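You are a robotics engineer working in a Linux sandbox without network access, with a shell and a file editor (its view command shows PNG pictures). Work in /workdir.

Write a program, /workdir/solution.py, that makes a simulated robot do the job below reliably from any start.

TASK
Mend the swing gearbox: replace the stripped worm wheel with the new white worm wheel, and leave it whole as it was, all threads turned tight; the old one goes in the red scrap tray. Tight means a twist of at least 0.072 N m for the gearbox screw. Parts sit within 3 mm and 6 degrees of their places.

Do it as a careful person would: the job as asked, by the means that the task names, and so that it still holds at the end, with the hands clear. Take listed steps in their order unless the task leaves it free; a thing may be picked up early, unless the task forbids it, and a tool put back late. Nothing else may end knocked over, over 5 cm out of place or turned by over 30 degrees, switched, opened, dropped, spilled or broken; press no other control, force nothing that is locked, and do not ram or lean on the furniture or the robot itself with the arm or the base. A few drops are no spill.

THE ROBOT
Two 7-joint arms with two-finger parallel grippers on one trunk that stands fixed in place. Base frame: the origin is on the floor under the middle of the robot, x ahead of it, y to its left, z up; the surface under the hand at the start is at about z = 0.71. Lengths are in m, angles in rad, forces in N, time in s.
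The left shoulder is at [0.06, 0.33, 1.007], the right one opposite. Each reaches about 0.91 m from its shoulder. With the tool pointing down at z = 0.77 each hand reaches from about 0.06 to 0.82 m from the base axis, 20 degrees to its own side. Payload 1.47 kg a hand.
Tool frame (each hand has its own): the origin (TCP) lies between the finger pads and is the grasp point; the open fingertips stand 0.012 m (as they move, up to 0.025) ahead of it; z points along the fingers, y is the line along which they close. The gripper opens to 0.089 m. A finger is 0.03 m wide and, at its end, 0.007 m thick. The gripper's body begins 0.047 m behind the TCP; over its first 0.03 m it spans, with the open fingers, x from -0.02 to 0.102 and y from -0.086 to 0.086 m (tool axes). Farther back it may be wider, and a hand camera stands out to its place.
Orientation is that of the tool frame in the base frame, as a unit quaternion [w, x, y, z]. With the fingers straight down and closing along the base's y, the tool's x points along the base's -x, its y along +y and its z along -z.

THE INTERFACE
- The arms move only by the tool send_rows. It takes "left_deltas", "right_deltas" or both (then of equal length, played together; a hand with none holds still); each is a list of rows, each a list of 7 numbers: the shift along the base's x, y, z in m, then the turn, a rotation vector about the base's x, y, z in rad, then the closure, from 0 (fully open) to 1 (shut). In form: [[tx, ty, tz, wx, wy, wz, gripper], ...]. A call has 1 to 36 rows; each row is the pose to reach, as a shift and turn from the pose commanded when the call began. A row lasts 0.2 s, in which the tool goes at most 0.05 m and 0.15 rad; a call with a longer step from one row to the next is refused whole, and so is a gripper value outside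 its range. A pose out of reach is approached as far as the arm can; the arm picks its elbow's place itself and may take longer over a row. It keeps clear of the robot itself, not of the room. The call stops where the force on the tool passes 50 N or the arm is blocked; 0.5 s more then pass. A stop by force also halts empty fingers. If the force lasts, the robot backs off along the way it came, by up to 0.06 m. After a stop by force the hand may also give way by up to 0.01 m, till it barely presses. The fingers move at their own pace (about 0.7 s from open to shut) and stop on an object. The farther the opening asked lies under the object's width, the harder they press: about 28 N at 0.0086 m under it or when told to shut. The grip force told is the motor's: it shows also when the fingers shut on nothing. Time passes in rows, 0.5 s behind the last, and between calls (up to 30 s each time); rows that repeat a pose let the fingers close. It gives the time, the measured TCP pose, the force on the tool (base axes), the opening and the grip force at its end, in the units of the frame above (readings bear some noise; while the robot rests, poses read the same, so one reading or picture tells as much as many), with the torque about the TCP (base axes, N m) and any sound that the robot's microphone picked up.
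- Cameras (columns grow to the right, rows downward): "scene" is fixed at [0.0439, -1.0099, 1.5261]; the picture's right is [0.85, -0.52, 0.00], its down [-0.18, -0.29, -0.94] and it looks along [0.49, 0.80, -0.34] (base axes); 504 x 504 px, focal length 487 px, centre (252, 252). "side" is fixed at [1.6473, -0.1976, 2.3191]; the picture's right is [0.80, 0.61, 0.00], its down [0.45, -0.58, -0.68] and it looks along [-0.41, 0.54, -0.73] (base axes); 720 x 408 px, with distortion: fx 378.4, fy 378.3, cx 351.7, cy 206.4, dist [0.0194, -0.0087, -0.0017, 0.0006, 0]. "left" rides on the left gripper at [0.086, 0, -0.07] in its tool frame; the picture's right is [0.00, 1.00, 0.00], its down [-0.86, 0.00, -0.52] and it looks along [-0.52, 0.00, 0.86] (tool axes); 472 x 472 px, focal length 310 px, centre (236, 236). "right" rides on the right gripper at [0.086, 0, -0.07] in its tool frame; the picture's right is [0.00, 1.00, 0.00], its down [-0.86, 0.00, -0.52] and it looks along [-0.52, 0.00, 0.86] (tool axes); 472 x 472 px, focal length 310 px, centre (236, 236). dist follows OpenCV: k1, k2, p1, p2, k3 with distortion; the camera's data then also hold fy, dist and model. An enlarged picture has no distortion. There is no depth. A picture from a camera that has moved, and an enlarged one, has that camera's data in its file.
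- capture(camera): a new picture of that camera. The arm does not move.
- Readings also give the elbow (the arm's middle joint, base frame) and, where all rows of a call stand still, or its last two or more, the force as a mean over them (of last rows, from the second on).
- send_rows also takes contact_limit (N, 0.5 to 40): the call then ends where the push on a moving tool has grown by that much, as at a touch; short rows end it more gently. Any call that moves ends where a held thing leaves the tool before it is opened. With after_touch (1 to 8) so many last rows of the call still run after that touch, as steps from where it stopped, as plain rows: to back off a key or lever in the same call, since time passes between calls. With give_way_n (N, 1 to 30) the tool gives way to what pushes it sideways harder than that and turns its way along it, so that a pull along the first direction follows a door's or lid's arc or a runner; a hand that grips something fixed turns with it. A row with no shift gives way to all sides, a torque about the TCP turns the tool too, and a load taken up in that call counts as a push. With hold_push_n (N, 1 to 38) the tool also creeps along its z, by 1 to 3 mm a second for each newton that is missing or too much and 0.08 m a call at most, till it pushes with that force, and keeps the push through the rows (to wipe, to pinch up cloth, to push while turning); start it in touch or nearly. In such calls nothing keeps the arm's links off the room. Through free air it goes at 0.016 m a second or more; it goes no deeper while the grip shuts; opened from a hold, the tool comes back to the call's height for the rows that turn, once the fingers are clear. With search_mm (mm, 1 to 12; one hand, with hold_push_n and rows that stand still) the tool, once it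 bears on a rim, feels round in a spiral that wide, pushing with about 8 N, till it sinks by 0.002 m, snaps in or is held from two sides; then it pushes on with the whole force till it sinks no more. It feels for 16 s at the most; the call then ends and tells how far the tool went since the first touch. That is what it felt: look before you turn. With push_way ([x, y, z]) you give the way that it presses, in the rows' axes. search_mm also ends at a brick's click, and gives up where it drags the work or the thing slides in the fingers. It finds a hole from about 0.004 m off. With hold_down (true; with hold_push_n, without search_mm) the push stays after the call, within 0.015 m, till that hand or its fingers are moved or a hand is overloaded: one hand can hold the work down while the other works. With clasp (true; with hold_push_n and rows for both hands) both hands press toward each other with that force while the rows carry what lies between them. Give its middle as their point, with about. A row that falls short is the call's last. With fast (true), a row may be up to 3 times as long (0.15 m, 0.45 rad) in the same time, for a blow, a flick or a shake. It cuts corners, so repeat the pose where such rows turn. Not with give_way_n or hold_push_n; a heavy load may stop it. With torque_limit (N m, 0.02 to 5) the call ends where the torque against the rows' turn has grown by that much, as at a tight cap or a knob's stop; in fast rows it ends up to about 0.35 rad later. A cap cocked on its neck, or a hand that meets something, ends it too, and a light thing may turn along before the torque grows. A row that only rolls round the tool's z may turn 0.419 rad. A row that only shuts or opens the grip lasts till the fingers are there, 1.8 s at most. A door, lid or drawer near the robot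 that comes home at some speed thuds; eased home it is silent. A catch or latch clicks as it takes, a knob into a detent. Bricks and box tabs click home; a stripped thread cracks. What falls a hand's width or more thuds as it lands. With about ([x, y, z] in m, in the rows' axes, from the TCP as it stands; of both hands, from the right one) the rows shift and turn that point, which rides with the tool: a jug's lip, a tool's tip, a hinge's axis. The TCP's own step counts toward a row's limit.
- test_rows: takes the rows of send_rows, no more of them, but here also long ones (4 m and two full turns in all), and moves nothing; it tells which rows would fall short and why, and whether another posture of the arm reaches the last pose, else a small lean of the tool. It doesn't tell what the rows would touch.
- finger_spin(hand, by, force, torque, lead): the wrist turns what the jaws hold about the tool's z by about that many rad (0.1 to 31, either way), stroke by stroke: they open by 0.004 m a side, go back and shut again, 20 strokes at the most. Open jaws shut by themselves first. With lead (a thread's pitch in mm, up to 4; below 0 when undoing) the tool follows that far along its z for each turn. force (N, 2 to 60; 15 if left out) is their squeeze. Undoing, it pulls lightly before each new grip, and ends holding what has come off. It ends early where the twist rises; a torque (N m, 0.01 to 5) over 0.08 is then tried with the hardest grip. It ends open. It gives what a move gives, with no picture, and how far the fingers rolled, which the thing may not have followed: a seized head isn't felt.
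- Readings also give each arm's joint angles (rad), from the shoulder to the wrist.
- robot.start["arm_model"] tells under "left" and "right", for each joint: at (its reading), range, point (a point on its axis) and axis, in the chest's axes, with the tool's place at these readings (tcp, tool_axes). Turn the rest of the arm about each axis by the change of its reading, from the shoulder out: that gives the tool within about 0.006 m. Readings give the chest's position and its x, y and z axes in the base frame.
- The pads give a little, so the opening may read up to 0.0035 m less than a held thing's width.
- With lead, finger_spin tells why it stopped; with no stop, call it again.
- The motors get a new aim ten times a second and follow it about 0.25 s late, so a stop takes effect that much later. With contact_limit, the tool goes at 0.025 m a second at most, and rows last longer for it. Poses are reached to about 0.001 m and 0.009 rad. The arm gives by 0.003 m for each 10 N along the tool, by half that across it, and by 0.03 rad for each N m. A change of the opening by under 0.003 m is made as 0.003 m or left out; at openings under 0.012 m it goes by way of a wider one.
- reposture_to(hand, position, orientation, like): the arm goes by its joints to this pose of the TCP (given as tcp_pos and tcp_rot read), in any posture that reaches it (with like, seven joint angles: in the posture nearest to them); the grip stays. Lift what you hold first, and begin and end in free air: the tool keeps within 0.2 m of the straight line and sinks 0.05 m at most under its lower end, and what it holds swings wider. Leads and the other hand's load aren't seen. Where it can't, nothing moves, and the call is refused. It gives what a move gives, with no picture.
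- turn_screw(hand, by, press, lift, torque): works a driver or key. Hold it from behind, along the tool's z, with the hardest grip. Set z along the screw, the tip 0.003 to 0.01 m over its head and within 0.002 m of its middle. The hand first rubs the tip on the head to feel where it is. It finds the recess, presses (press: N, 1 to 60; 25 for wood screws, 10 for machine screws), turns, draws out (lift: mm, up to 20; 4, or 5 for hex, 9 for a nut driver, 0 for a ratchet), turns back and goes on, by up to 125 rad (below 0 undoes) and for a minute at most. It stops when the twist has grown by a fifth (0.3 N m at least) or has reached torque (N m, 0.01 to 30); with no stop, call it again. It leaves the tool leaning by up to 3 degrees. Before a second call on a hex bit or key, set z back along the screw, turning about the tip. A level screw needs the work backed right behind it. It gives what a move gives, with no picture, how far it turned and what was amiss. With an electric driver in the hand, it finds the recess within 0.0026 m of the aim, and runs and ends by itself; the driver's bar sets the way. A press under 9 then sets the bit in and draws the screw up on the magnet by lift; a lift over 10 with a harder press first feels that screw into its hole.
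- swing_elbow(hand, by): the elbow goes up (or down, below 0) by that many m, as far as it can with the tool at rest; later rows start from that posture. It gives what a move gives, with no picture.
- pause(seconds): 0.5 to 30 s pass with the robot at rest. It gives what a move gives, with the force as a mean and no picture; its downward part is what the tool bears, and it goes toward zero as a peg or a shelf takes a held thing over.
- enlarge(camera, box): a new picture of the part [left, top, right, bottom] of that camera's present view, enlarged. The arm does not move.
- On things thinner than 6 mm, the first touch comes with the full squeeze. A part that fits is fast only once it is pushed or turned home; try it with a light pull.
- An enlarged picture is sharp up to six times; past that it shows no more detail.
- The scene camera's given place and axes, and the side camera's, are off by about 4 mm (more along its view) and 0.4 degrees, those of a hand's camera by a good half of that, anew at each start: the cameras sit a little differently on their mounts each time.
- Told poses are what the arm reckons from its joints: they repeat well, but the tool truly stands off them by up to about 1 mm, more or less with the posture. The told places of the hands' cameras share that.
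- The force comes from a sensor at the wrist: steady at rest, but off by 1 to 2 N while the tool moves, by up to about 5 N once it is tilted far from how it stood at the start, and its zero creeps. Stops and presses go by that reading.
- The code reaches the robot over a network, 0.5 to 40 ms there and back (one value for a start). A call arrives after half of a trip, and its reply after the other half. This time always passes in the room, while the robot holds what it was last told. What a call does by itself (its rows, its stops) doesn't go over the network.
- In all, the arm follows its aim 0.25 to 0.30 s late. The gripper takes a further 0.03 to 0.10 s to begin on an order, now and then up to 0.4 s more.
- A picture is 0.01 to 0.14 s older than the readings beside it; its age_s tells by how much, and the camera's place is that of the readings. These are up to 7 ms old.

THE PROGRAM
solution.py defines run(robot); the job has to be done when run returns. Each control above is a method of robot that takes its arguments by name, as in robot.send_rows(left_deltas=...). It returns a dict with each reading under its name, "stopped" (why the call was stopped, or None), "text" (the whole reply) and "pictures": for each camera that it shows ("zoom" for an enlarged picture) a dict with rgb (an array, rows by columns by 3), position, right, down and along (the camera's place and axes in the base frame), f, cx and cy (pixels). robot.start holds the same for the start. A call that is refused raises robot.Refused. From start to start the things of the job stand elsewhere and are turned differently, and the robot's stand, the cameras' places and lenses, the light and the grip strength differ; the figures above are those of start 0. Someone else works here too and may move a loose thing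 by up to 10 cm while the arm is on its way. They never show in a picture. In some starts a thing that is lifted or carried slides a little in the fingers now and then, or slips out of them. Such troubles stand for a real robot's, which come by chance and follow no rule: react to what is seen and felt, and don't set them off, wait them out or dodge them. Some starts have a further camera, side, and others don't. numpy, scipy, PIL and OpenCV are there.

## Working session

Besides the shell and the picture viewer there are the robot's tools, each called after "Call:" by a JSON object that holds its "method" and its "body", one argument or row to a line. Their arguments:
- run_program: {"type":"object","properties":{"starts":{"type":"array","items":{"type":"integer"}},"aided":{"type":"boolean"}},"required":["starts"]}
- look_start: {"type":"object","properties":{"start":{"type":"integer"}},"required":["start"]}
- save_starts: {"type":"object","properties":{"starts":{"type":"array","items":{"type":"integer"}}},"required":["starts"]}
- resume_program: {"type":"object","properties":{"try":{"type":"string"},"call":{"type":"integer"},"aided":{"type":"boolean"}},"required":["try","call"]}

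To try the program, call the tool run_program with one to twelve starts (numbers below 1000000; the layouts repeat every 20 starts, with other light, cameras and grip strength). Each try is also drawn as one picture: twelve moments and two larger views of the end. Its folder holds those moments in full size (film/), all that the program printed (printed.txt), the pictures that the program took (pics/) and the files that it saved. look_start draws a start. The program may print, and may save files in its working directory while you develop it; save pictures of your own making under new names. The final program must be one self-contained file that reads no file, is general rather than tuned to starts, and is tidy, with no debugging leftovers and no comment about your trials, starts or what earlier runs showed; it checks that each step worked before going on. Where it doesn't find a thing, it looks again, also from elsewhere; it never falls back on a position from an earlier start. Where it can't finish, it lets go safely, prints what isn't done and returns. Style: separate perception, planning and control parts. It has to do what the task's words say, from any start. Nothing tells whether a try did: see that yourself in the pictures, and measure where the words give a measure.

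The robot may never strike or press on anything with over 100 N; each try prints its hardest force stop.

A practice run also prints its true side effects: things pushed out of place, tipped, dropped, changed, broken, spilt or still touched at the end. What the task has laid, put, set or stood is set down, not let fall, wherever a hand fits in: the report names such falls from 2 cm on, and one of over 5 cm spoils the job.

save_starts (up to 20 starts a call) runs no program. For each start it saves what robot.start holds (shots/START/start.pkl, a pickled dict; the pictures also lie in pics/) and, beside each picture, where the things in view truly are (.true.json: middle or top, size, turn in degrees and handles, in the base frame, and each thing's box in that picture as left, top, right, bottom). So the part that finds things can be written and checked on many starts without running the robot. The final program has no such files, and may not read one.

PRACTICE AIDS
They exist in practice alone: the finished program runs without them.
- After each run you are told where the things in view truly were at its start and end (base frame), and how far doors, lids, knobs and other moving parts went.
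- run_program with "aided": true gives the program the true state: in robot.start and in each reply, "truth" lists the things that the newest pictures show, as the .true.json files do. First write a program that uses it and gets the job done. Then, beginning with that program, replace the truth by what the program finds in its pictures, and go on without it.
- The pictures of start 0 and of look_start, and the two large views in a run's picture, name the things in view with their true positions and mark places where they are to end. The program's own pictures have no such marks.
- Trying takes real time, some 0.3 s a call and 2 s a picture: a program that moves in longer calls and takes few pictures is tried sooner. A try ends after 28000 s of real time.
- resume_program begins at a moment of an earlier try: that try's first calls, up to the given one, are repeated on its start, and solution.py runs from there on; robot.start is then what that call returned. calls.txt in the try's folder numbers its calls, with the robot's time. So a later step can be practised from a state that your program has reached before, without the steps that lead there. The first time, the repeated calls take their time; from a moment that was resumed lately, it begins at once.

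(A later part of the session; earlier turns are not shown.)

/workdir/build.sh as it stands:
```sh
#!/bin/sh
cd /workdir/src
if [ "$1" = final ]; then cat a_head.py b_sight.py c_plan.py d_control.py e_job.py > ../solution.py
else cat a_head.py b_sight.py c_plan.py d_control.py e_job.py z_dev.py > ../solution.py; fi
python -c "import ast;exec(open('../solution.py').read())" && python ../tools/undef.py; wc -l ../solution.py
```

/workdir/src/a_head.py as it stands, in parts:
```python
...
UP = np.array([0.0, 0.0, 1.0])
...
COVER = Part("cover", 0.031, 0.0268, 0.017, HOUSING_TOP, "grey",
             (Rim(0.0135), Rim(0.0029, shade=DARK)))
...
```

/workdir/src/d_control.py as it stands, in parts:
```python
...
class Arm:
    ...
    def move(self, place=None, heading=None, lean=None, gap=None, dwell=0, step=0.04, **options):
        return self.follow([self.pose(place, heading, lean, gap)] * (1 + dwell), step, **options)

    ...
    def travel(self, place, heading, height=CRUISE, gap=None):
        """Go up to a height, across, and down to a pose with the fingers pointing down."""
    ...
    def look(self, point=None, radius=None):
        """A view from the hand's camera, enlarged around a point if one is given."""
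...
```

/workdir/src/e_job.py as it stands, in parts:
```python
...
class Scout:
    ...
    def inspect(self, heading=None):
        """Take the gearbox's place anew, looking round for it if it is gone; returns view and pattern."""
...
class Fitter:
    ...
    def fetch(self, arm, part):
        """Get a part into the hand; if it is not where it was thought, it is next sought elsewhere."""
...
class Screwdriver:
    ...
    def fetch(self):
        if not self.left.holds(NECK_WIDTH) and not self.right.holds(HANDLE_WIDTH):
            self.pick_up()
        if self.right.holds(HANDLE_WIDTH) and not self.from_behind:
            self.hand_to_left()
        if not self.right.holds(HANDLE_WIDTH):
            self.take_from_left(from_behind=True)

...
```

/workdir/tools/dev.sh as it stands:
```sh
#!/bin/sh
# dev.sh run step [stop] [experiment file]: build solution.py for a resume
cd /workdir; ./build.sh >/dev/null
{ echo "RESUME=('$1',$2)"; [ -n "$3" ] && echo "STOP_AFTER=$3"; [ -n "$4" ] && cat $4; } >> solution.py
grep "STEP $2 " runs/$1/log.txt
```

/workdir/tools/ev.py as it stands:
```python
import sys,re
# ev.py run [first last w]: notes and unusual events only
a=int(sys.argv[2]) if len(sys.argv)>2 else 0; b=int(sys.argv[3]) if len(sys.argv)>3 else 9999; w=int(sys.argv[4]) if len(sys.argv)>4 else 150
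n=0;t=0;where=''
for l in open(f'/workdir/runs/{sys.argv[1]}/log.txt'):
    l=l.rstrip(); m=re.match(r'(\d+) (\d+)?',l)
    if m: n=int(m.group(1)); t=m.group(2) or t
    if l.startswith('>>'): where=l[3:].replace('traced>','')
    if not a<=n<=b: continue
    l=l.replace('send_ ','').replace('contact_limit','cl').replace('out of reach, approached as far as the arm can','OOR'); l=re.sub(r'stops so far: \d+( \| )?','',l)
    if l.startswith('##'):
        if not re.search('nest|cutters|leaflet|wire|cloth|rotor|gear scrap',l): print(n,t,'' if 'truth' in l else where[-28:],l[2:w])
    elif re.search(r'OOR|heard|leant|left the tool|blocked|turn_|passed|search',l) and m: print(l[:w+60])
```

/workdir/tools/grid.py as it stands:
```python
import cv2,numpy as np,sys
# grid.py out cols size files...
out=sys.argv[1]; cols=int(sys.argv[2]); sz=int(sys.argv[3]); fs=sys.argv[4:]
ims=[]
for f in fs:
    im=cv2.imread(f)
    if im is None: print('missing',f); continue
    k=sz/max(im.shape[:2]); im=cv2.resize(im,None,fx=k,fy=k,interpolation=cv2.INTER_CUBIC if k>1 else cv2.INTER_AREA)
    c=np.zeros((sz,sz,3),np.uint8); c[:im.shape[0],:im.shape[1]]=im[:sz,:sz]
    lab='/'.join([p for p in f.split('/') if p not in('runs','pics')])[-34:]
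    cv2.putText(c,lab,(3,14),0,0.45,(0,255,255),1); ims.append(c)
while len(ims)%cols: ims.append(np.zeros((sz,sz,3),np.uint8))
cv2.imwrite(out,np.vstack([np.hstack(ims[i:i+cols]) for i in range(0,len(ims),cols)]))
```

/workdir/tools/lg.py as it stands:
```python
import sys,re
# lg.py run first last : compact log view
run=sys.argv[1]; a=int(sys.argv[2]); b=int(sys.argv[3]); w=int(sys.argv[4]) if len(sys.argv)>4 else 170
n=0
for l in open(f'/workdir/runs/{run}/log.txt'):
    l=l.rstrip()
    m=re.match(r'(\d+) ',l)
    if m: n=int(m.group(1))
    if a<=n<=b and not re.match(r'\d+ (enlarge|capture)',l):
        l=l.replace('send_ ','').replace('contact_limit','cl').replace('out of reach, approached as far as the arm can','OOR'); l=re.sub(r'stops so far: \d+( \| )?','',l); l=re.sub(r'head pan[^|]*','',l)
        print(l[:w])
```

```bash
cd /workdir && python tools/ev.py 030_start140 285 386 150 | grep -v find_p; echo; python tools/lg.py 030_start140 336 356 130
```

```text
285 627   truth black gearbox cover [0.498, -0.151, 0.795] -88.0 0
285 627 r>put_on>square_cover[cover]  find_edge 1.6075537361522445
287 628 r>put_on>square_cover[cover]  find_edge 1.6075537361522445
289 629 r>put_on>square_cover[cover]  find_edge 1.5975537361522445
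297 640 ut_on>feel_down>touch[cover]  feel_down (np.True_, (1.2))
301 644   truth black gearbox cover [0.498, -0.151, 0.79] -88.0 1
301 644 nt_cover>sight_gearbox>sight  STEP 13 after call 301
303 647   truth screws [0.559, -0.422, 0.725] 0 [0.559, -0.39, 0.725] 0 [0.56, -0.357, 0.725] 0
310 660   truth screws [0.5, -0.199, 0.888] 0 [0.559, -0.39, 0.725] 0
312 666 ut_in>insert>feel_down>touch  feel_down (np.True_, (0.5))
316 671   truth screws [0.466, -0.122, 0.778] 0 [0.559, -0.39, 0.725] 0
334 738 put_in>spin>rest  spin ((0, -1, 8), {0: 0.0})
334 738 put_in>spin>rest  STEP 14 after call 334
336 741   truth screws [0.466, -0.122, 0.773] 0 [0.559, -0.422, 0.725] 0 [0.559, -0.39, 0.725] 0
343 754   truth screws [0.466, -0.122, 0.773] 0 [0.5, -0.199, 0.889] 1
345 760 ut_in>insert>feel_down>touch  feel_down (np.True_, (-0.4))
349 764   truth screws [0.466, -0.123, 0.773] 0 [0.468, -0.183, 0.778] 0
367 834 put_in>spin>rest  spin ((1, -1, 8), {0: 0.0, 1: 0.0})
367 834 put_in>spin>rest  STEP 15 after call 367
369 836   truth screws [0.466, -0.123, 0.773] 0 [0.469, -0.183, 0.773] 0 [0.559, -0.422, 0.725] 0
376 851   truth screws [0.466, -0.123, 0.773] 0 [0.469, -0.183, 0.773] 0
378 857 ut_in>insert>feel_down>touch  feel_down (np.True_, (0.4))
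382 862   truth screws [0.466, -0.123, 0.773] 0 [0.468, -0.183, 0.773] 0 [0.53, -0.181, 0.778] 0
384 867 put_in>spin>touch  TROUBLE the fingers do not get down around a screw's head

## truth screws [0.466, -0.122, 0.773] 0 [0.559, -0.422, 0.725] 0 [0.559, -0.39, 0.725] 0
## find_pattern [ 0.5598 -0.3903] -1.5787 sc [1.97 1.15 1.2 ] off [0.3 0.4 0.3]
>> put_in>pluck>travel
337 743 r 0.5602 -0.3906 0.7876 h-1.585 F 0.5 -0.9 0.0 Tz -0.03 o 0.0149 J -0.4 -0.2 1.6 n=7
>> put_in>pluck>grasp[screw]
338 744 r 0.5595 -0.3912 0.7696 h-1.586 F 0.7 -1.3 0.2 Tz -0.02 o 0.0149 J -0.4 -0.2 1.62 n=1
>> put_in>pluck>grasp>touch[screw]
339 746 r 0.5595 -0.3903 0.7515 h-1.585 F 0.6 -0.8 0.0 Tz -0.02 o 0.0149 J -0.4 -0.2 1.63 n=8 cl=4
>> put_in>pluck>grasp>grip>stay[screw]
340 748 r 0.5595 -0.3903 0.7516 h-1.585 F 0.5 -0.8 0.0 Tz -0.02 o 0.0093 J -0.4 -0.2 1.63 n=3
>> put_in>pluck>touch
341 750 r 0.5594 -0.3906 0.7636 h-1.585 F 0.3 -1.0 -0.2 Tz -0.02 o 0.0087 J -0.4 -0.2 1.62 n=8 cl=3
>> put_in>inspect>sight_gearbox>sight>travel
342 754 r 0.5003 -0.1992 0.9146 h1.608 F 0.4 -1.0 -0.1 Tz -0.03 o 0.0087 J -0.5 -0.0 -1.29 n=17
>> put_in>inspect>sight_gearbox>sight
## truth screws [0.466, -0.122, 0.773] 0 [0.5, -0.199, 0.889] 1
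## find_pattern [ 0.4994 -0.1525] 1.6019 sc [1.04 1.24 0.95] off [0.5 0.3 0.7]
>> put_in>insert>travel
344 757 r 0.4689 -0.183 0.8147 h0.801 F 0.2 -0.8 0.0 Tz -0.02 o 0.0087 J -0.5 -0.2 -0.28 n=7
>> put_in>insert>feel_down>touch
345 760 r 0.4688 -0.1829 0.8033 h0.801 F 0.8 -0.6 -2.3 Tz -0.01 o 0.0087 J -0.4 -0.3 -0.25 n=11 cl=2 stopped in row 10 (right hand
## feel_down (np.True_, (-0.4))
>> put_in>insert>grip>stay
346 761 r 0.4695 -0.1835 0.8036 h0.801 F 0.4 -1.0 0.1 Tz -0.02 o 0.0149 J -0.4 -0.3 -0.25 n=3
>> put_in>insert>rise
347 762 r 0.4688 -0.1826 0.9103 h0.804 F 0.5 -1.0 -0.2 Tz -0.02 o 0.0149 J -0.5 0.1 -0.51 n=3
>> put_in>spin>inspect>sight_gearbox>sight>travel
348 764 r 0.5015 -0.2013 0.9145 h1.596 F 0.3 -0.9 -0.1 Tz -0.02 o 0.0149 J -0.5 -0.0 -1.29 n=5
>> put_in>spin>inspect>sight_gearbox>sight
## truth screws [0.466, -0.123, 0.773] 0 [0.468, -0.183, 0.778] 0
## find_pattern [ 0.4994 -0.1521] 1.6038 sc [1.01 1.1 0.92] off [0.4 0.1 0.8]
>> put_in>spin>travel
350 767 r 0.4695 -0.184 0.8197 h0.801 F 0.4 -0.8 -0.2 Tz -0.02 o 0.0149 J -0.4 -0.2 -0.32 n=7
>> put_in>spin>touch
351 769 r 0.4699 -0.1834 0.8028 h0.801 F 0.1 -1.0 0.5 Tz -0.02 o 0.0149 J -0.4 -0.3 -0.27 n=8 cl=3 stopped in row 7 (right hand): 
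>> put_in>spin
352 771 r 0.4692 -0.1826 0.8036 h0.801 F 0.5 -0.9 -0.1 Tz -0.02 o 0.0149 J -0.4 -0.3 -0.27 n=1
353 776 r 0.469 -0.1827 0.8027 h-1.906 F 0.3 -0.1 -0.1 Tz -0.02 o 0.0087 J 0.0 -0.1 2.32 n=18
354 783 r 0.469 -0.1827 0.8023 h-1.902 F 0.7 -0.3 0.0 Tz -0.02 o 0.0093 J -0.0 -0.1 2.33 n=24
355 790 r 0.4689 -0.1828 0.8036 h-1.906 F -1.0 -1.2 1.9 Tz -0.03 o 0.0087 J 0.0 -0.1 2.32 n=24
356 796 r 0.4692 -0.1825 0.803 h-1.902 F -1.8 0.6 -0.2 Tz -0.03 o 0.0087 J 0.0 -0.1 2.31 n=24
```

```bash
cd /workdir && python tools/ev.py 030_start147 300 458 170 | grep -v "find_part"
```

```text
300 646 ut_on>feel_down>touch[cover]  feel_down (np.True_, (1.4))
304 650   truth black gearbox cover [0.501, -0.051, 0.788] -88.0 0
304 650 nt_cover>sight_gearbox>sight  find_pattern [ 0.5011 -0.051 ] 1.6137 sc [1.27 1.33 0.72] off [0.1 0.1 0.4]
304 650 nt_cover>sight_gearbox>sight  STEP 13 after call 304
306 654 put_in>inspect_rack>sight  find_pattern [ 0.6606 -0.2894] -1.5669 sc [1.11 1.19 1.27] off [0.2 0.4 0.2]
313 666   truth screws [0.503, -0.099, 0.889] 1 [0.661, -0.321, 0.725] 0 [0.661, -0.289, 0.725] 0
313 666 >inspect>sight_gearbox>sight  find_pattern [ 0.5011 -0.0513] 1.6123 sc [1.32 1.26 0.8 ] off [0.1 0.1 0.3]
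315 672 ut_in>insert>feel_down>touch  feel_down (np.True_, (-0.8))
319 677   truth screws [0.469, -0.022, 0.778] 0 [0.661, -0.321, 0.725] 0 [0.661, -0.289, 0.725] 0
319 677 >inspect>sight_gearbox>sight  find_pattern [ 0.5008 -0.0509] 1.6164 sc [1.16 1.12 0.7 ] off [0.2 0.1 0.6]
337 746 put_in>spin>rest  spin ((0, -1, 8), {0: 0.3})
337 746 put_in>spin>rest  STEP 14 after call 337
339 749   truth screws [0.469, -0.022, 0.773] 0 [0.661, -0.321, 0.725] 0 [0.661, -0.289, 0.725] 0
339 749 put_in>inspect_rack>sight  find_pattern [ 0.6602 -0.2893] -1.5589 sc [2.02 1.19 1.24] off [0.5 0.5 0.4]
346 763   truth screws [0.469, -0.022, 0.773] 0 [0.502, -0.098, 0.888] 4 [0.661, -0.321, 0.725] 0
346 763 >inspect>sight_gearbox>sight  find_pattern [ 0.5009 -0.0511] 1.6156 sc [1.12 1.3 1. ] off [0.3 0.1 0.3]
354 775 ut_in>insert>feel_down>touch  feel_down (np.True_, (1.2))
358 780   truth screws [0.354, -0.137, 0.713] 77 [0.468, -0.022, 0.773] 0 [0.661, -0.321, 0.725] 0
358 780 >inspect>sight_gearbox>sight  find_pattern [ 0.5006 -0.0509] 1.6117 sc [1.1 0.16 1.13] off [0.1 1. 0.1]
369 804 put_in>spin>rest  spin ((1, -1, 8), {0: 0.3, 1: 0.0})
369 804 put_in>spin>rest  STEP 15 after call 369
371 807 put_in>inspect_rack>sight  find_pattern [ 0.6601 -0.2898] -1.5590 sc [2.11 2.12 1.25] off [0.2 0.3 0.6]
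378 822   truth screws [0.354, -0.137, 0.713] 77 [0.468, -0.022, 0.773] 0 [0.502, -0.098, 0.889] 0
378 822 >inspect>sight_gearbox>sight  find_pattern [ 0.5005 -0.0508] 1.6096 sc [1.14 0.42 1.09] off [0. 1.5 0. ]
380 828 ut_in>insert>feel_down>touch  feel_down (np.True_, (-0.3))
384 833   truth screws [0.354, -0.137, 0.713] 77 [0.468, -0.022, 0.773] 0 [0.533, -0.079, 0.778] 0
384 833 >inspect>sight_gearbox>sight  find_pattern [ 0.5005 -0.0511] 1.6114 sc [1.14 0.44 1.14] off [0.1 1.5 0.1]
402 902 put_in>spin>rest  spin ((2, -1, 8), {0: 0.3, 1: 0.0, 2: 0.3})
402 902 put_in>spin>rest  STEP 16 after call 402
404 905   truth screws [0.354, -0.137, 0.713] 77 [0.468, -0.022, 0.773] 0 [0.532, -0.08, 0.773] 0
404 905 >inspect>sight_gearbox>sight  find_pattern [ 0.5001 -0.0513] 1.6097 sc [1.15 0.32 1.11] off [0. 0.9 0. ]
406 909   truth screws [0.468, -0.022, 0.773] 0 [0.532, -0.08, 0.773] 0
406 909 >fetch>pick_up>locate_driver  find_driver Driver(butt=([ 0.5673, -0.1344]), direction=-1.5752310956024411)
415 928   truth blue screwdriver [0.547, -0.059, 0.983] -90.0 87
431 956   truth blue screwdriver [0.59, -0.212, 0.88] 118.0 87
431 956   truth screws [0.532, -0.08, 0.773] 0
431 956 n>tighten>aim_at>measure_tip  find_tip [251 221]
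431 956 n>tighten>aim_at>measure_tip  measure_tip [0.0003 0.0012 0.1805]
435 960   truth blue screwdriver [0.464, -0.019, 0.913] 115.0 87
435 960   truth screws [0.468, -0.022, 0.773] 0 [0.532, -0.08, 0.773] 0
441 964   truth blue screwdriver [0.465, -0.019, 0.889] 115.0 87
442 990 turn_ r 0.4656 -0.021 0.9567 h0.162 F -0.1 -0.3 -0.7 Tz 0.0 o 0.0337 J 0.3 -0.1 0.54 by=60 press=10 lift=4 torque=0.12 turned: 0.07 | stopped: the twist has grown
448 996 tighten>tighten>rise  tighten True
452 1002   truth blue screwdriver [0.591, -0.211, 0.881] 115.0 87
452 1002   truth screws [0.532, -0.08, 0.773] 0
452 1002 n>tighten>aim_at>measure_tip  find_tip [247 228]
452 1002 n>tighten>aim_at>measure_tip  measure_tip [-0.0011 0.0002 0.1802]
456 1006   truth blue screwdriver [0.468, -0.077, 0.913] 111.0 87
456 1006 tighten>tighten>aim_at  TROUBLE a screw's head is not to be seen
457 1006   truth screws [0.354, -0.137, 0.713] 77 [0.468, -0.022, 0.773] 0 [0.532, -0.08, 0.773] 0
```

```bash
cd /workdir && python tools/lg.py 030_start147 339 357 150 | grep -v "^>>"; echo; python tools/lg.py 030_start140 283 301 150 | grep -v "^>>"; for s in 122 140 141 144 145 146 147 148 149 150; do echo $s $(grep -E "feel_down|truth black gearbox cover|find_edge" runs/030_start$s/log.txt | tail -n +1 | awk '/find_edge/{e=1} e' | head -8 | sed 's/## //; s/truth black gearbox cover//; s/np.True_//; s/find_edge/e/' | cut -c1-32); done;  python tools/grid.py tmp/g.png 3 460 runs/030_start140/p285.png runs/030_start140/p301.png runs/030_start140/p382.png runs/030_start140/p385.png runs/030_start147/p346.png runs/030_start147/p358.png
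```

```text
## truth screws [0.469, -0.022, 0.773] 0 [0.661, -0.321, 0.725] 0 [0.661, -0.289, 0.725] 0
## find_pattern [ 0.6602 -0.2893] -1.5589 sc [2.02 1.19 1.24] off [0.5 0.5 0.4]
340 752 r 0.6604 -0.2895 0.7868 h-1.605 F 0.0 -0.1 0.0 Tz 0.01 o 0.0149 J -0.1 -0.2 1.8 n=7
341 753 r 0.6604 -0.2897 0.7692 h-1.605 F 0.0 0.2 0.3 Tz 0.01 o 0.0149 J -0.1 -0.2 1.81 n=1
342 756 r 0.6609 -0.2887 0.7505 h-1.596 F -0.1 0.3 0.2 Tz 0.01 o 0.0149 J -0.1 -0.2 1.81 n=8 cl=4
343 757 r 0.661 -0.2886 0.7505 h-1.596 F 0.0 0.3 0.2 Tz 0.01 o 0.0092 J -0.1 -0.2 1.81 n=3
344 759 r 0.6604 -0.2893 0.7628 h-1.596 F 0.3 0.1 -0.2 Tz 0.01 o 0.0092 J -0.1 -0.2 1.8 n=8 cl=3
345 763 r 0.5023 -0.0988 0.9133 h1.616 F -0.1 0.1 0.0 Tz 0.01 o 0.0092 J -0.5 -0.3 -0.9 n=18
## truth screws [0.469, -0.022, 0.773] 0 [0.502, -0.098, 0.888] 4 [0.661, -0.321, 0.725] 0
## find_pattern [ 0.5009 -0.0511] 1.6156 sc [1.12 1.3 1. ] off [0.3 0.1 0.3]
347 766 r 0.471 -0.0829 0.8155 h0.815 F 0.7 0.0 -0.1 Tz 0.01 o 0.0092 J -0.3 -0.4 0.04 n=7
348 768 r 0.4713 -0.0822 0.8058 h0.815 F 0.1 -0.1 0.4 Tz 0.01 o 0.0092 J -0.3 -0.5 0.06 n=11 cl=2 stopped in row 9 (right hand): touch
349 769 r 0.4717 -0.082 0.8071 h0.815 F -1.3 -0.5 0.1 Tz 0.01 o 0.0092 J -0.3 -0.5 0.06 n=3
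350 770 r 0.4723 -0.082 0.8059 h0.815 F -0.7 -0.2 0.3 Tz 0.01 o 0.0089 J -0.3 -0.5 0.06 n=6 cl=2 stopped in row 4 (right hand): touch
351 771 r 0.4719 -0.0814 0.8069 h0.815 F -0.8 -1.2 0.7 Tz 0.01 o 0.0089 J -0.3 -0.5 0.06 n=3
352 773 r 0.4719 -0.0815 0.8057 h0.815 F -0.2 -0.1 0.3 Tz 0.01 o 0.0089 J -0.3 -0.5 0.06 n=6 cl=2 stopped in row 4 (right hand): touch
353 774 r 0.4704 -0.0813 0.8068 h0.815 F 0.1 -0.1 0.1 Tz 0.01 o 0.0089 J -0.3 -0.5 0.06 n=3
354 775 r 0.4707 -0.0818 0.8045 h0.816 F -1.7 -0.2 -0.1 Tz 0.0 o 0.0089 J -0.3 -0.5 0.06 n=6 cl=2 stopped in row 4 (right hand): touch
## feel_down (np.True_, (1.2))
355 777 r 0.4707 -0.0818 0.8047 h0.816 F 0.2 0.5 0.1 Tz 0.0 o 0.0149 J -0.3 -0.5 0.06 n=3
356 778 r 0.4711 -0.0812 0.9091 h0.816 F -0.2 0.5 0.0 Tz 0.02 o 0.0149 J -0.4 -0.2 -0.14 n=3
357 780 r 0.5026 -0.0995 0.9139 h1.608 F 0.4 0.4 0.0 Tz 0.01 o 0.0149 J -0.5 -0.3 -0.91 n=5

283 620 r 0.4989 -0.152 0.8657 h1.599 F 0.2 -0.6 0.0 Tz -0.01 o 0.0267 J 0.3 -0.0 -1.2 n=2
284 627 r 0.4989 -0.1521 0.8186 h1.605 F 0.4 -0.7 -0.2 Tz -0.01 o 0.0267 J 0.3 -0.0 -1.21 n=31 cl=4
## feel_down (np.True_, (-0.8))
## truth black gearbox cover [0.498, -0.151, 0.795] -88.0 0
## find_edge 1.6075537361522445
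286 628 r 0.4988 -0.152 0.8196 h1.605 F 0.3 -0.7 -0.1 Tz -0.01 o 0.0267 J 0.3 -0.0 -1.21 n=3
## find_edge 1.6075537361522445
288 629 r 0.4988 -0.152 0.8194 h1.596 F 0.4 -0.7 -0.1 Tz -0.01 o 0.0267 J 0.3 -0.0 -1.2 n=3
## find_edge 1.5975537361522445
290 631 r 0.4988 -0.152 0.8193 h1.605 F 0.4 -0.8 -0.2 Tz -0.01 o 0.0267 J 0.3 -0.0 -1.21 n=3
291 633 r 0.4993 -0.1519 0.8133 h1.605 F 0.3 -0.5 0.2 Tz 0.0 o 0.0267 J 0.3 -0.0 -1.2 n=9 cl=4 stopped in row 8 (right hand): touch
292 634 r 0.4994 -0.152 0.8149 h1.605 F -1.2 -0.5 0.1 Tz -0.01 o 0.0267 J 0.3 -0.0 -1.21 n=3
293 635 r 0.4997 -0.1523 0.813 h1.605 F -0.1 -0.9 0.2 Tz -0.02 o 0.0267 J 0.3 -0.0 -1.2 n=5 cl=4 stopped in row 3 (right hand): touch
294 636 r 0.4991 -0.1514 0.8143 h1.605 F -0.4 -2.9 -0.6 Tz -0.01 o 0.0267 J 0.3 -0.0 -1.2 n=3
295 638 r 0.4988 -0.1516 0.8131 h1.605 F 0.2 -1.3 0.2 Tz -0.01 o 0.0267 J 0.3 -0.0 -1.2 n=5 cl=4 stopped in row 3 (right hand): touch
296 639 r 0.4987 -0.1515 0.8149 h1.605 F 2.1 -2.5 -0.2 Tz -0.02 o 0.0267 J 0.3 -0.0 -1.2 n=3
297 640 r 0.4987 -0.1518 0.8126 h1.605 F 0.6 -1.8 0.3 Tz -0.02 o 0.0267 J 0.3 -0.0 -1.2 n=5 cl=4 stopped in row 4 (right hand): touch
## feel_down (np.True_, (1.2))
298 642 r 0.4983 -0.1513 0.8124 h1.605 F 0.4 -0.8 0.2 Tz -0.02 o 0.0428 J 0.3 -0.0 -1.2 n=3
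299 643 r 0.498 -0.1508 0.9095 h1.605 F 0.3 -0.8 -0.1 Tz -0.01 o 0.0428 J 0.3 -0.0 -1.22 n=3
300 644 r 0.4997 -0.2003 0.9147 h1.605 F 0.3 -0.7 0.0 Tz -0.02 o 0.0428 J 0.3 0.0 -1.32 n=4
## truth black gearbox cover [0.498, -0.151, 0.79] -88.0 1
## find_pattern [ 0.4988 -0.1511] 1.6106 sc [1.89 2.04 1.46] off [0.2 0.2 0.2]
## STEP 13 after call 301
122 e 1.5471663605508945 e 1.5371663605508945 e 1.5471663605508945 >> mount_cover>put_on>feel_down> feel_down (, (-0.1)) [0.527, -0.042, 0.788] -92.0 0 >> put_in>insert>feel_down>touch feel_down (, (-1.3))
140 e 1.6075537361522445 e 1.6075537361522445 e 1.5975537361522445 >> mount_cover>put_on>feel_down> >> mount_cover>put_on>feel_down[ >> mount_cover>put_on>feel_down> >> mount_cover>put_on>feel_down[ >> mount_cover>put_on>feel_down>
141 e 1.5769824524159965 >> mount_cover>put_on>feel_down> >> mount_cover>put_on>feel_down[ >> mount_cover>put_on>feel_down> >> mount_cover>put_on>feel_down[ >> mount_cover>put_on>feel_down> >> mount_cover>put_on>feel_down[ >> mount_cover>put_on>feel_down>
144 e 1.46021620481379 >> mount_cover>put_on>feel_down> feel_down (, (0.2)) [0.464, -0.102, 0.788] -97.0 0 >> put_in>insert>feel_down>touch feel_down (, (0.0)) >> put_in>insert>feel_down>touch feel_down (, (0.1))
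145 e 1.4776952863178117 >> mount_cover>put_on>feel_down> >> mount_cover>put_on>feel_down[ >> mount_cover>put_on>feel_down> >> mount_cover>put_on>feel_down[ >> mount_cover>put_on>feel_down> >> mount_cover>put_on>feel_down[ >> mount_cover>put_on>feel_down>
146 e 1.5523431013069688 >> mount_cover>put_on>feel_down> >> mount_cover>put_on>feel_down[ >> mount_cover>put_on>feel_down> >> mount_cover>put_on>feel_down[ >> mount_cover>put_on>feel_down> >> mount_cover>put_on>feel_down[ >> mount_cover>put_on>feel_down>
147 e 1.6098535059948347 >> mount_cover>put_on>feel_down> >> mount_cover>put_on>feel_down[ >> mount_cover>put_on>feel_down> feel_down (, (1.4)) [0.501, -0.051, 0.788] -88.0 0 >> put_in>insert>feel_down>touch feel_down (, (-0.8))
148 e 0.8379645916879425 >> mount_cover>put_on>feel_down> >> mount_cover>put_on>feel_down[ >> mount_cover>put_on>feel_down> feel_down (, (0.4)) [0.499, -0.08, 0.788] -42.0 0 >> put_in>insert>feel_down>touch feel_down (, (-0.5))
149 e 1.5041551856351973 >> mount_cover>put_on>feel_down> feel_down (, (1.4)) [0.473, -0.093, 0.789] -94.0 1 >> put_in>insert>feel_down>touch >> put_in>insert>feel_down >> put_in>insert>feel_down>touch feel_down (, (0.0))
150 e 1.525649025529735 e 1.515649025529735 e 1.515649025529735 >> mount_cover>put_on>feel_down> >> mount_cover>put_on>feel_down[ >> mount_cover>put_on>feel_down> feel_down (, (1.4)) [0.47, -0.057, 0.789] -93.0 1
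```

View /workdir/tmp/g.png

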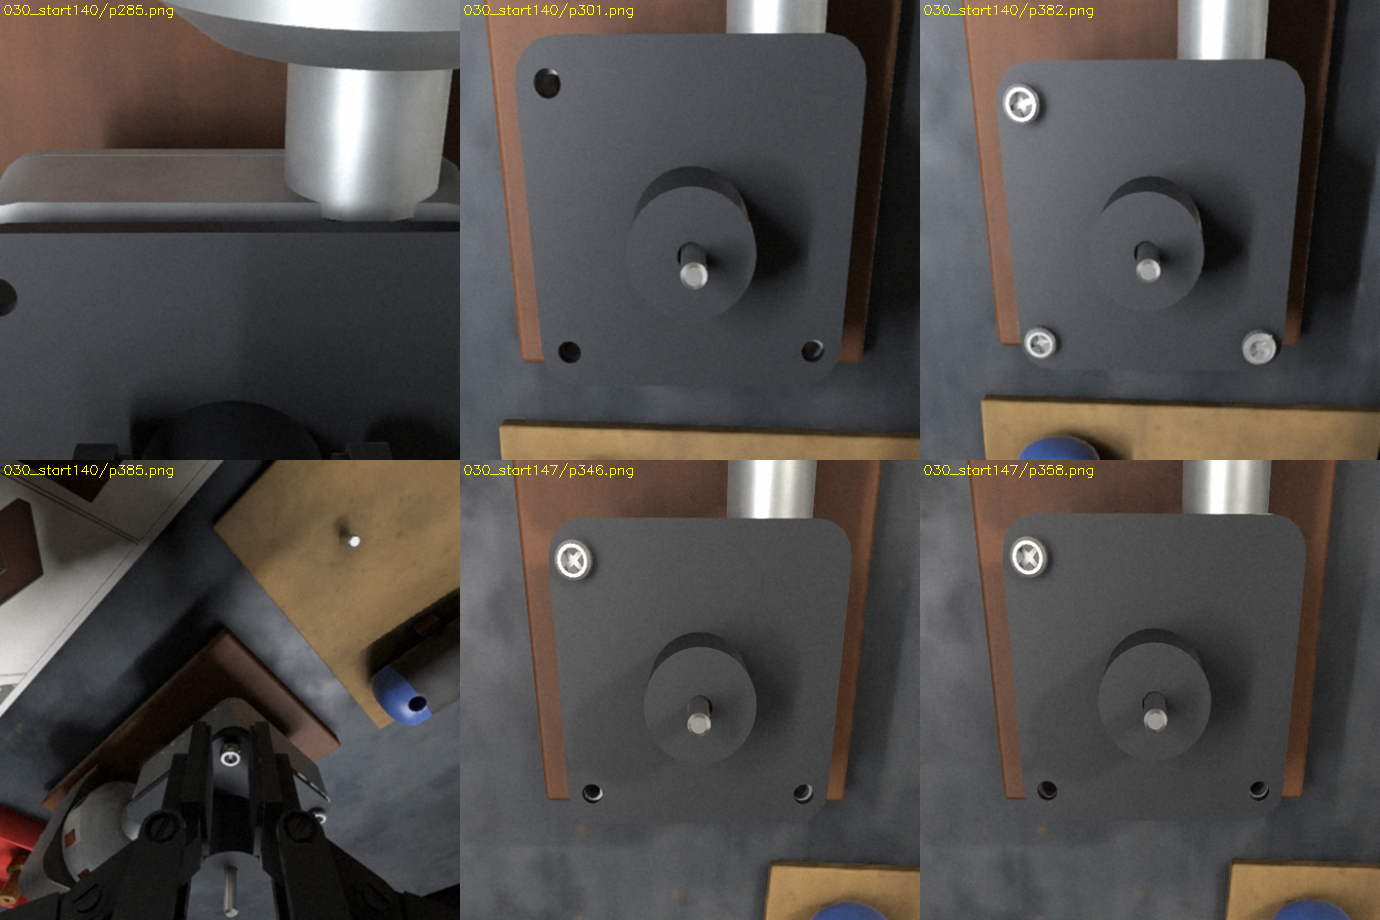

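```bash
cd /workdir && cat > tmp/x4.py <<'E'
def experiment(job,robot):
    left,right,scout=job.left,job.right,job.scout
    job.fitter.fetch(right,COVER)
    g=scout.inspect()[1]
    p=np.array([0.42,-0.08,1.02])
    right.travel(p,-np.pi/2)
    left.travel(p+[0,0.3,-0.1],np.pi/2,gap=0.08)
    left.move(p+[0,0.2,-0.06],lean=[-np.pi/2,0,0])
    left.look(p-0.04*UP,0.055)
    left.move(p+[0,0.2,0.045],lean=[-np.pi/2,0,0])
    left.look(p-0.04*UP,0.055)
    return True
E
tools/dev.sh 030_start140 12 "" tmp/x4.py
```

```text
## STEP 12 after call 268
```

Call:
{"method": "resume_program", "body": {
  "try": "030_start140",
  "call": 268,
  "aided": true
}}

```text
start 140: the program ran to its end; ended at 628 s after 18 calls; force stops 0; side effects: gear cover is still touched; picture: runs/031_start140/film.png
truly, at the start (base frame, m): pedestal fan motor middle [0.497, -0.101, 0.766], turned -88.0 degrees; white worm wheel middle [0.536, -0.286, 0.736], turned 135.0 degrees; black gearbox cover middle [0.498, -0.151, 0.788], turned -88.0 degrees; gearbox screw middle [0.466, -0.122, 0.773], turned -88.0 degrees; gearbox screw middle [0.468, -0.182, 0.773], turned -88.0 degrees; gearbox screw middle [0.53, -0.18, 0.773], turned -88.0 degrees; cream pull knob middle [0.498, -0.151, 0.823], turned -88.0 degrees; gear scrap top [0.509, 0.087, 0.714], turned -80.0 degrees; red scrap tray middle [0.509, 0.087, 0.722], turned -80.0 degrees; blue screwdriver middle [0.467, -0.34, 0.733], turned -90.0 degrees; gearbox leaflet middle [0.706, -0.098, 0.844], turned -90.0 degrees; gear board middle [0.515, -0.34, 0.721], turned -90.0 degrees; copper wire middle [0.63, 0.333, 0.718]
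truly, at the end (base frame, m): pedestal fan motor middle [0.497, -0.102, 0.766], turned -88.0 degrees; white worm wheel middle [0.499, -0.151, 0.772], turned 81.0 degrees; brass clutch collar middle [0.499, -0.152, 0.795], turned -91.0 degrees; black gearbox cover middle [0.419, -0.08, 0.997], turned 90.0 degrees; gearbox screw middle [0.56, -0.357, 0.725], turned 178.0 degrees; cream pull knob middle [0.386, -0.337, 0.723], turned -88.0 degrees; stripped worm wheel middle [0.512, 0.09, 0.732], turned -77.0 degrees; gear scrap top [0.509, 0.087, 0.714], turned -80.0 degrees; red scrap tray middle [0.509, 0.087, 0.722], turned -80.0 degrees; gearbox leaflet middle [0.706, -0.098, 0.844], turned -90.0 degrees; blue screwdriver middle [0.467, -0.34, 0.733], turned -90.0 degrees; gear board middle [0.515, -0.34, 0.721], turned -90.0 degrees
truly, parts that move: red side cutters handle turns from 0 (shut) to 38 (open) degrees: -0 at the start, -0 to -0 on the way, -0 at the end
calls 286 cpu 2
```

```bash
cd /workdir && ls runs/031_start140/p*.png | tr '\n' ' '; f=($(ls runs/031_start140/p*.png | tail -3)); python tools/grid.py tmp/g.png 3 470 ${f[@]}
```

```text
runs/031_start140/p270.png runs/031_start140/p272.png runs/031_start140/p274.png runs/031_start140/p280.png runs/031_start140/p284.png runs/031_start140/p286.png 
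```

View /workdir/tmp/g.png

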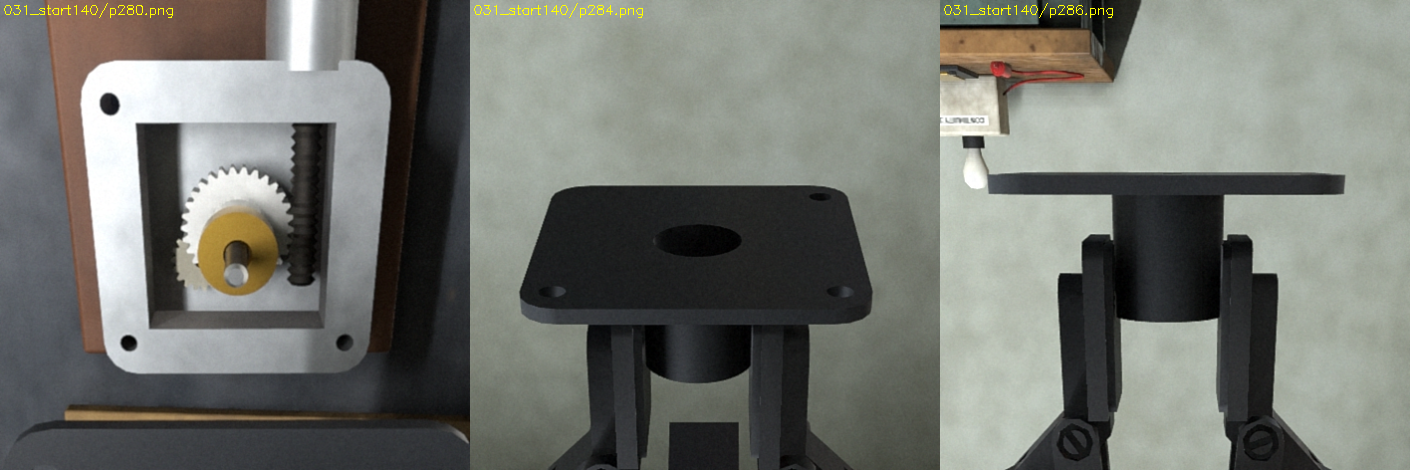

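```bash
cd /workdir && for s in 132 143 147 148; do echo "== $s"; awk '/TROUBLE what/{p=1} p' runs/030_start$s/log.txt | grep -E "## truth (screws|blue|strip)|STEP" | cut -c1-150; ls runs/030_start$s/p*.png | tail -3 | tr '\n' ' '; done; python tools/lg.py 030_start141 468 475 200 | grep -v "^>>"; python tools/grid.py tmp/g.png 3 472 $(ls runs/030_start132/p*.png | tail -3) $(ls runs/030_start147/p*.png | tail -3 | head -2) $(ls runs/030_start148/p*.png | tail -2 | head -1)
```

```text
== 132
## truth screws [0.575, -0.133, 0.773] 0 [0.612, -0.222, 0.726] 167 [0.637, -0.136, 0.773] 0
## truth screws [0.575, -0.133, 0.773] 0 [0.613, -0.222, 0.726] 165 [0.637, -0.136, 0.773] 0
## STEP 99 after call 104
## truth screws [0.575, -0.133, 0.773] 0 [0.614, -0.223, 0.725] 180 [0.637, -0.136, 0.773] 0
runs/030_start132/p110.png runs/030_start132/p112.png runs/030_start132/p114.png == 143
## truth stripped worm wheel [0.418, -0.249, 0.729] -78.0 33
## truth stripped worm wheel [0.417, -0.249, 0.729] -78.0 31
## STEP 99 after call 229
## truth stripped worm wheel [0.418, -0.249, 0.728] -78.0 33
## truth screws [0.656, -0.391, 0.725] 0 [0.657, -0.359, 0.725] 0
runs/030_start143/p235.png runs/030_start143/p237.png runs/030_start143/p239.png == 147
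## truth blue screwdriver [0.577, -0.248, 0.732] -98.0 114
## STEP 99 after call 609
## truth screws [0.532, -0.08, 0.773] 0
## truth screws [0.354, -0.137, 0.713] 77 [0.532, -0.08, 0.773] 0
runs/030_start147/p615.png runs/030_start147/p617.png runs/030_start147/p619.png == 148
## truth blue screwdriver [0.485, -0.304, 0.728] 92.0 135
## truth screws [0.457, -0.084, 0.773] 0
## STEP 99 after call 446
## truth screws [0.457, -0.084, 0.773] 0 [0.501, -0.124, 0.773] 0 [0.543, -0.077, 0.773] 0
## truth screws [0.457, -0.084, 0.773] 0 [0.501, -0.124, 0.773] 0
## truth screws [0.457, -0.084, 0.773] 0 [0.501, -0.124, 0.773] 0 [0.543, -0.077, 0.773] 0
runs/030_start148/p452.png runs/030_start148/p454.png runs/030_start148/p456.png 468 1081 r 0.6342 0.0264 0.9563 h0.072 F -0.8 -1.0 10.0 Tz 0.03 o 0.0336 J 0.5 -0.0 0.5 n=5 hold_push_n=10
469 1082 r 0.6342 0.0265 0.9563 h-0.020 F -0.4 -0.9 8.9 Tz 0.13 o 0.0336 J 0.6 -0.0 0.59 n=2
470 1083 r 0.6341 0.0264 0.9563 h-0.120 F -0.6 -1.1 8.8 Tz 0.17 o 0.0336 J 0.6 -0.0 0.69 n=2
471 1084 r 0.6335 0.027 0.9563 h-0.220 F -0.4 -1.0 8.3 Tz 0.23 o 0.0336 J 0.6 -0.0 0.78 n=2
472 1084 r 0.6338 0.0269 0.9563 h-0.182 F -0.5 -0.7 8.6 Tz -0.01 o 0.0336 J 0.6 -0.0 0.74 n=1
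473 1086 r 0.6333 0.0263 0.9689 h-0.182 F 0.5 -0.4 -0.9 Tz 0.01 o 0.0336 J 0.6 -0.0 0.74 n=3
## tighten True
474 1087 r 0.6342 0.0257 1.0059 h-0.174 F 0.7 -0.4 -0.4 Tz 0.02 o 0.0336 J 0.6 -0.0 0.73 n=15 right hand OOR: row 2 (row 2: the arm is stretched; short by 0.007 m and 0.0 rad)
## TROUBLE the right arm does not reach [ 0.647 -0.182  0.924]
## truth blue screwdriver [0.639, 0.026, 0.929] -3.0 87
```

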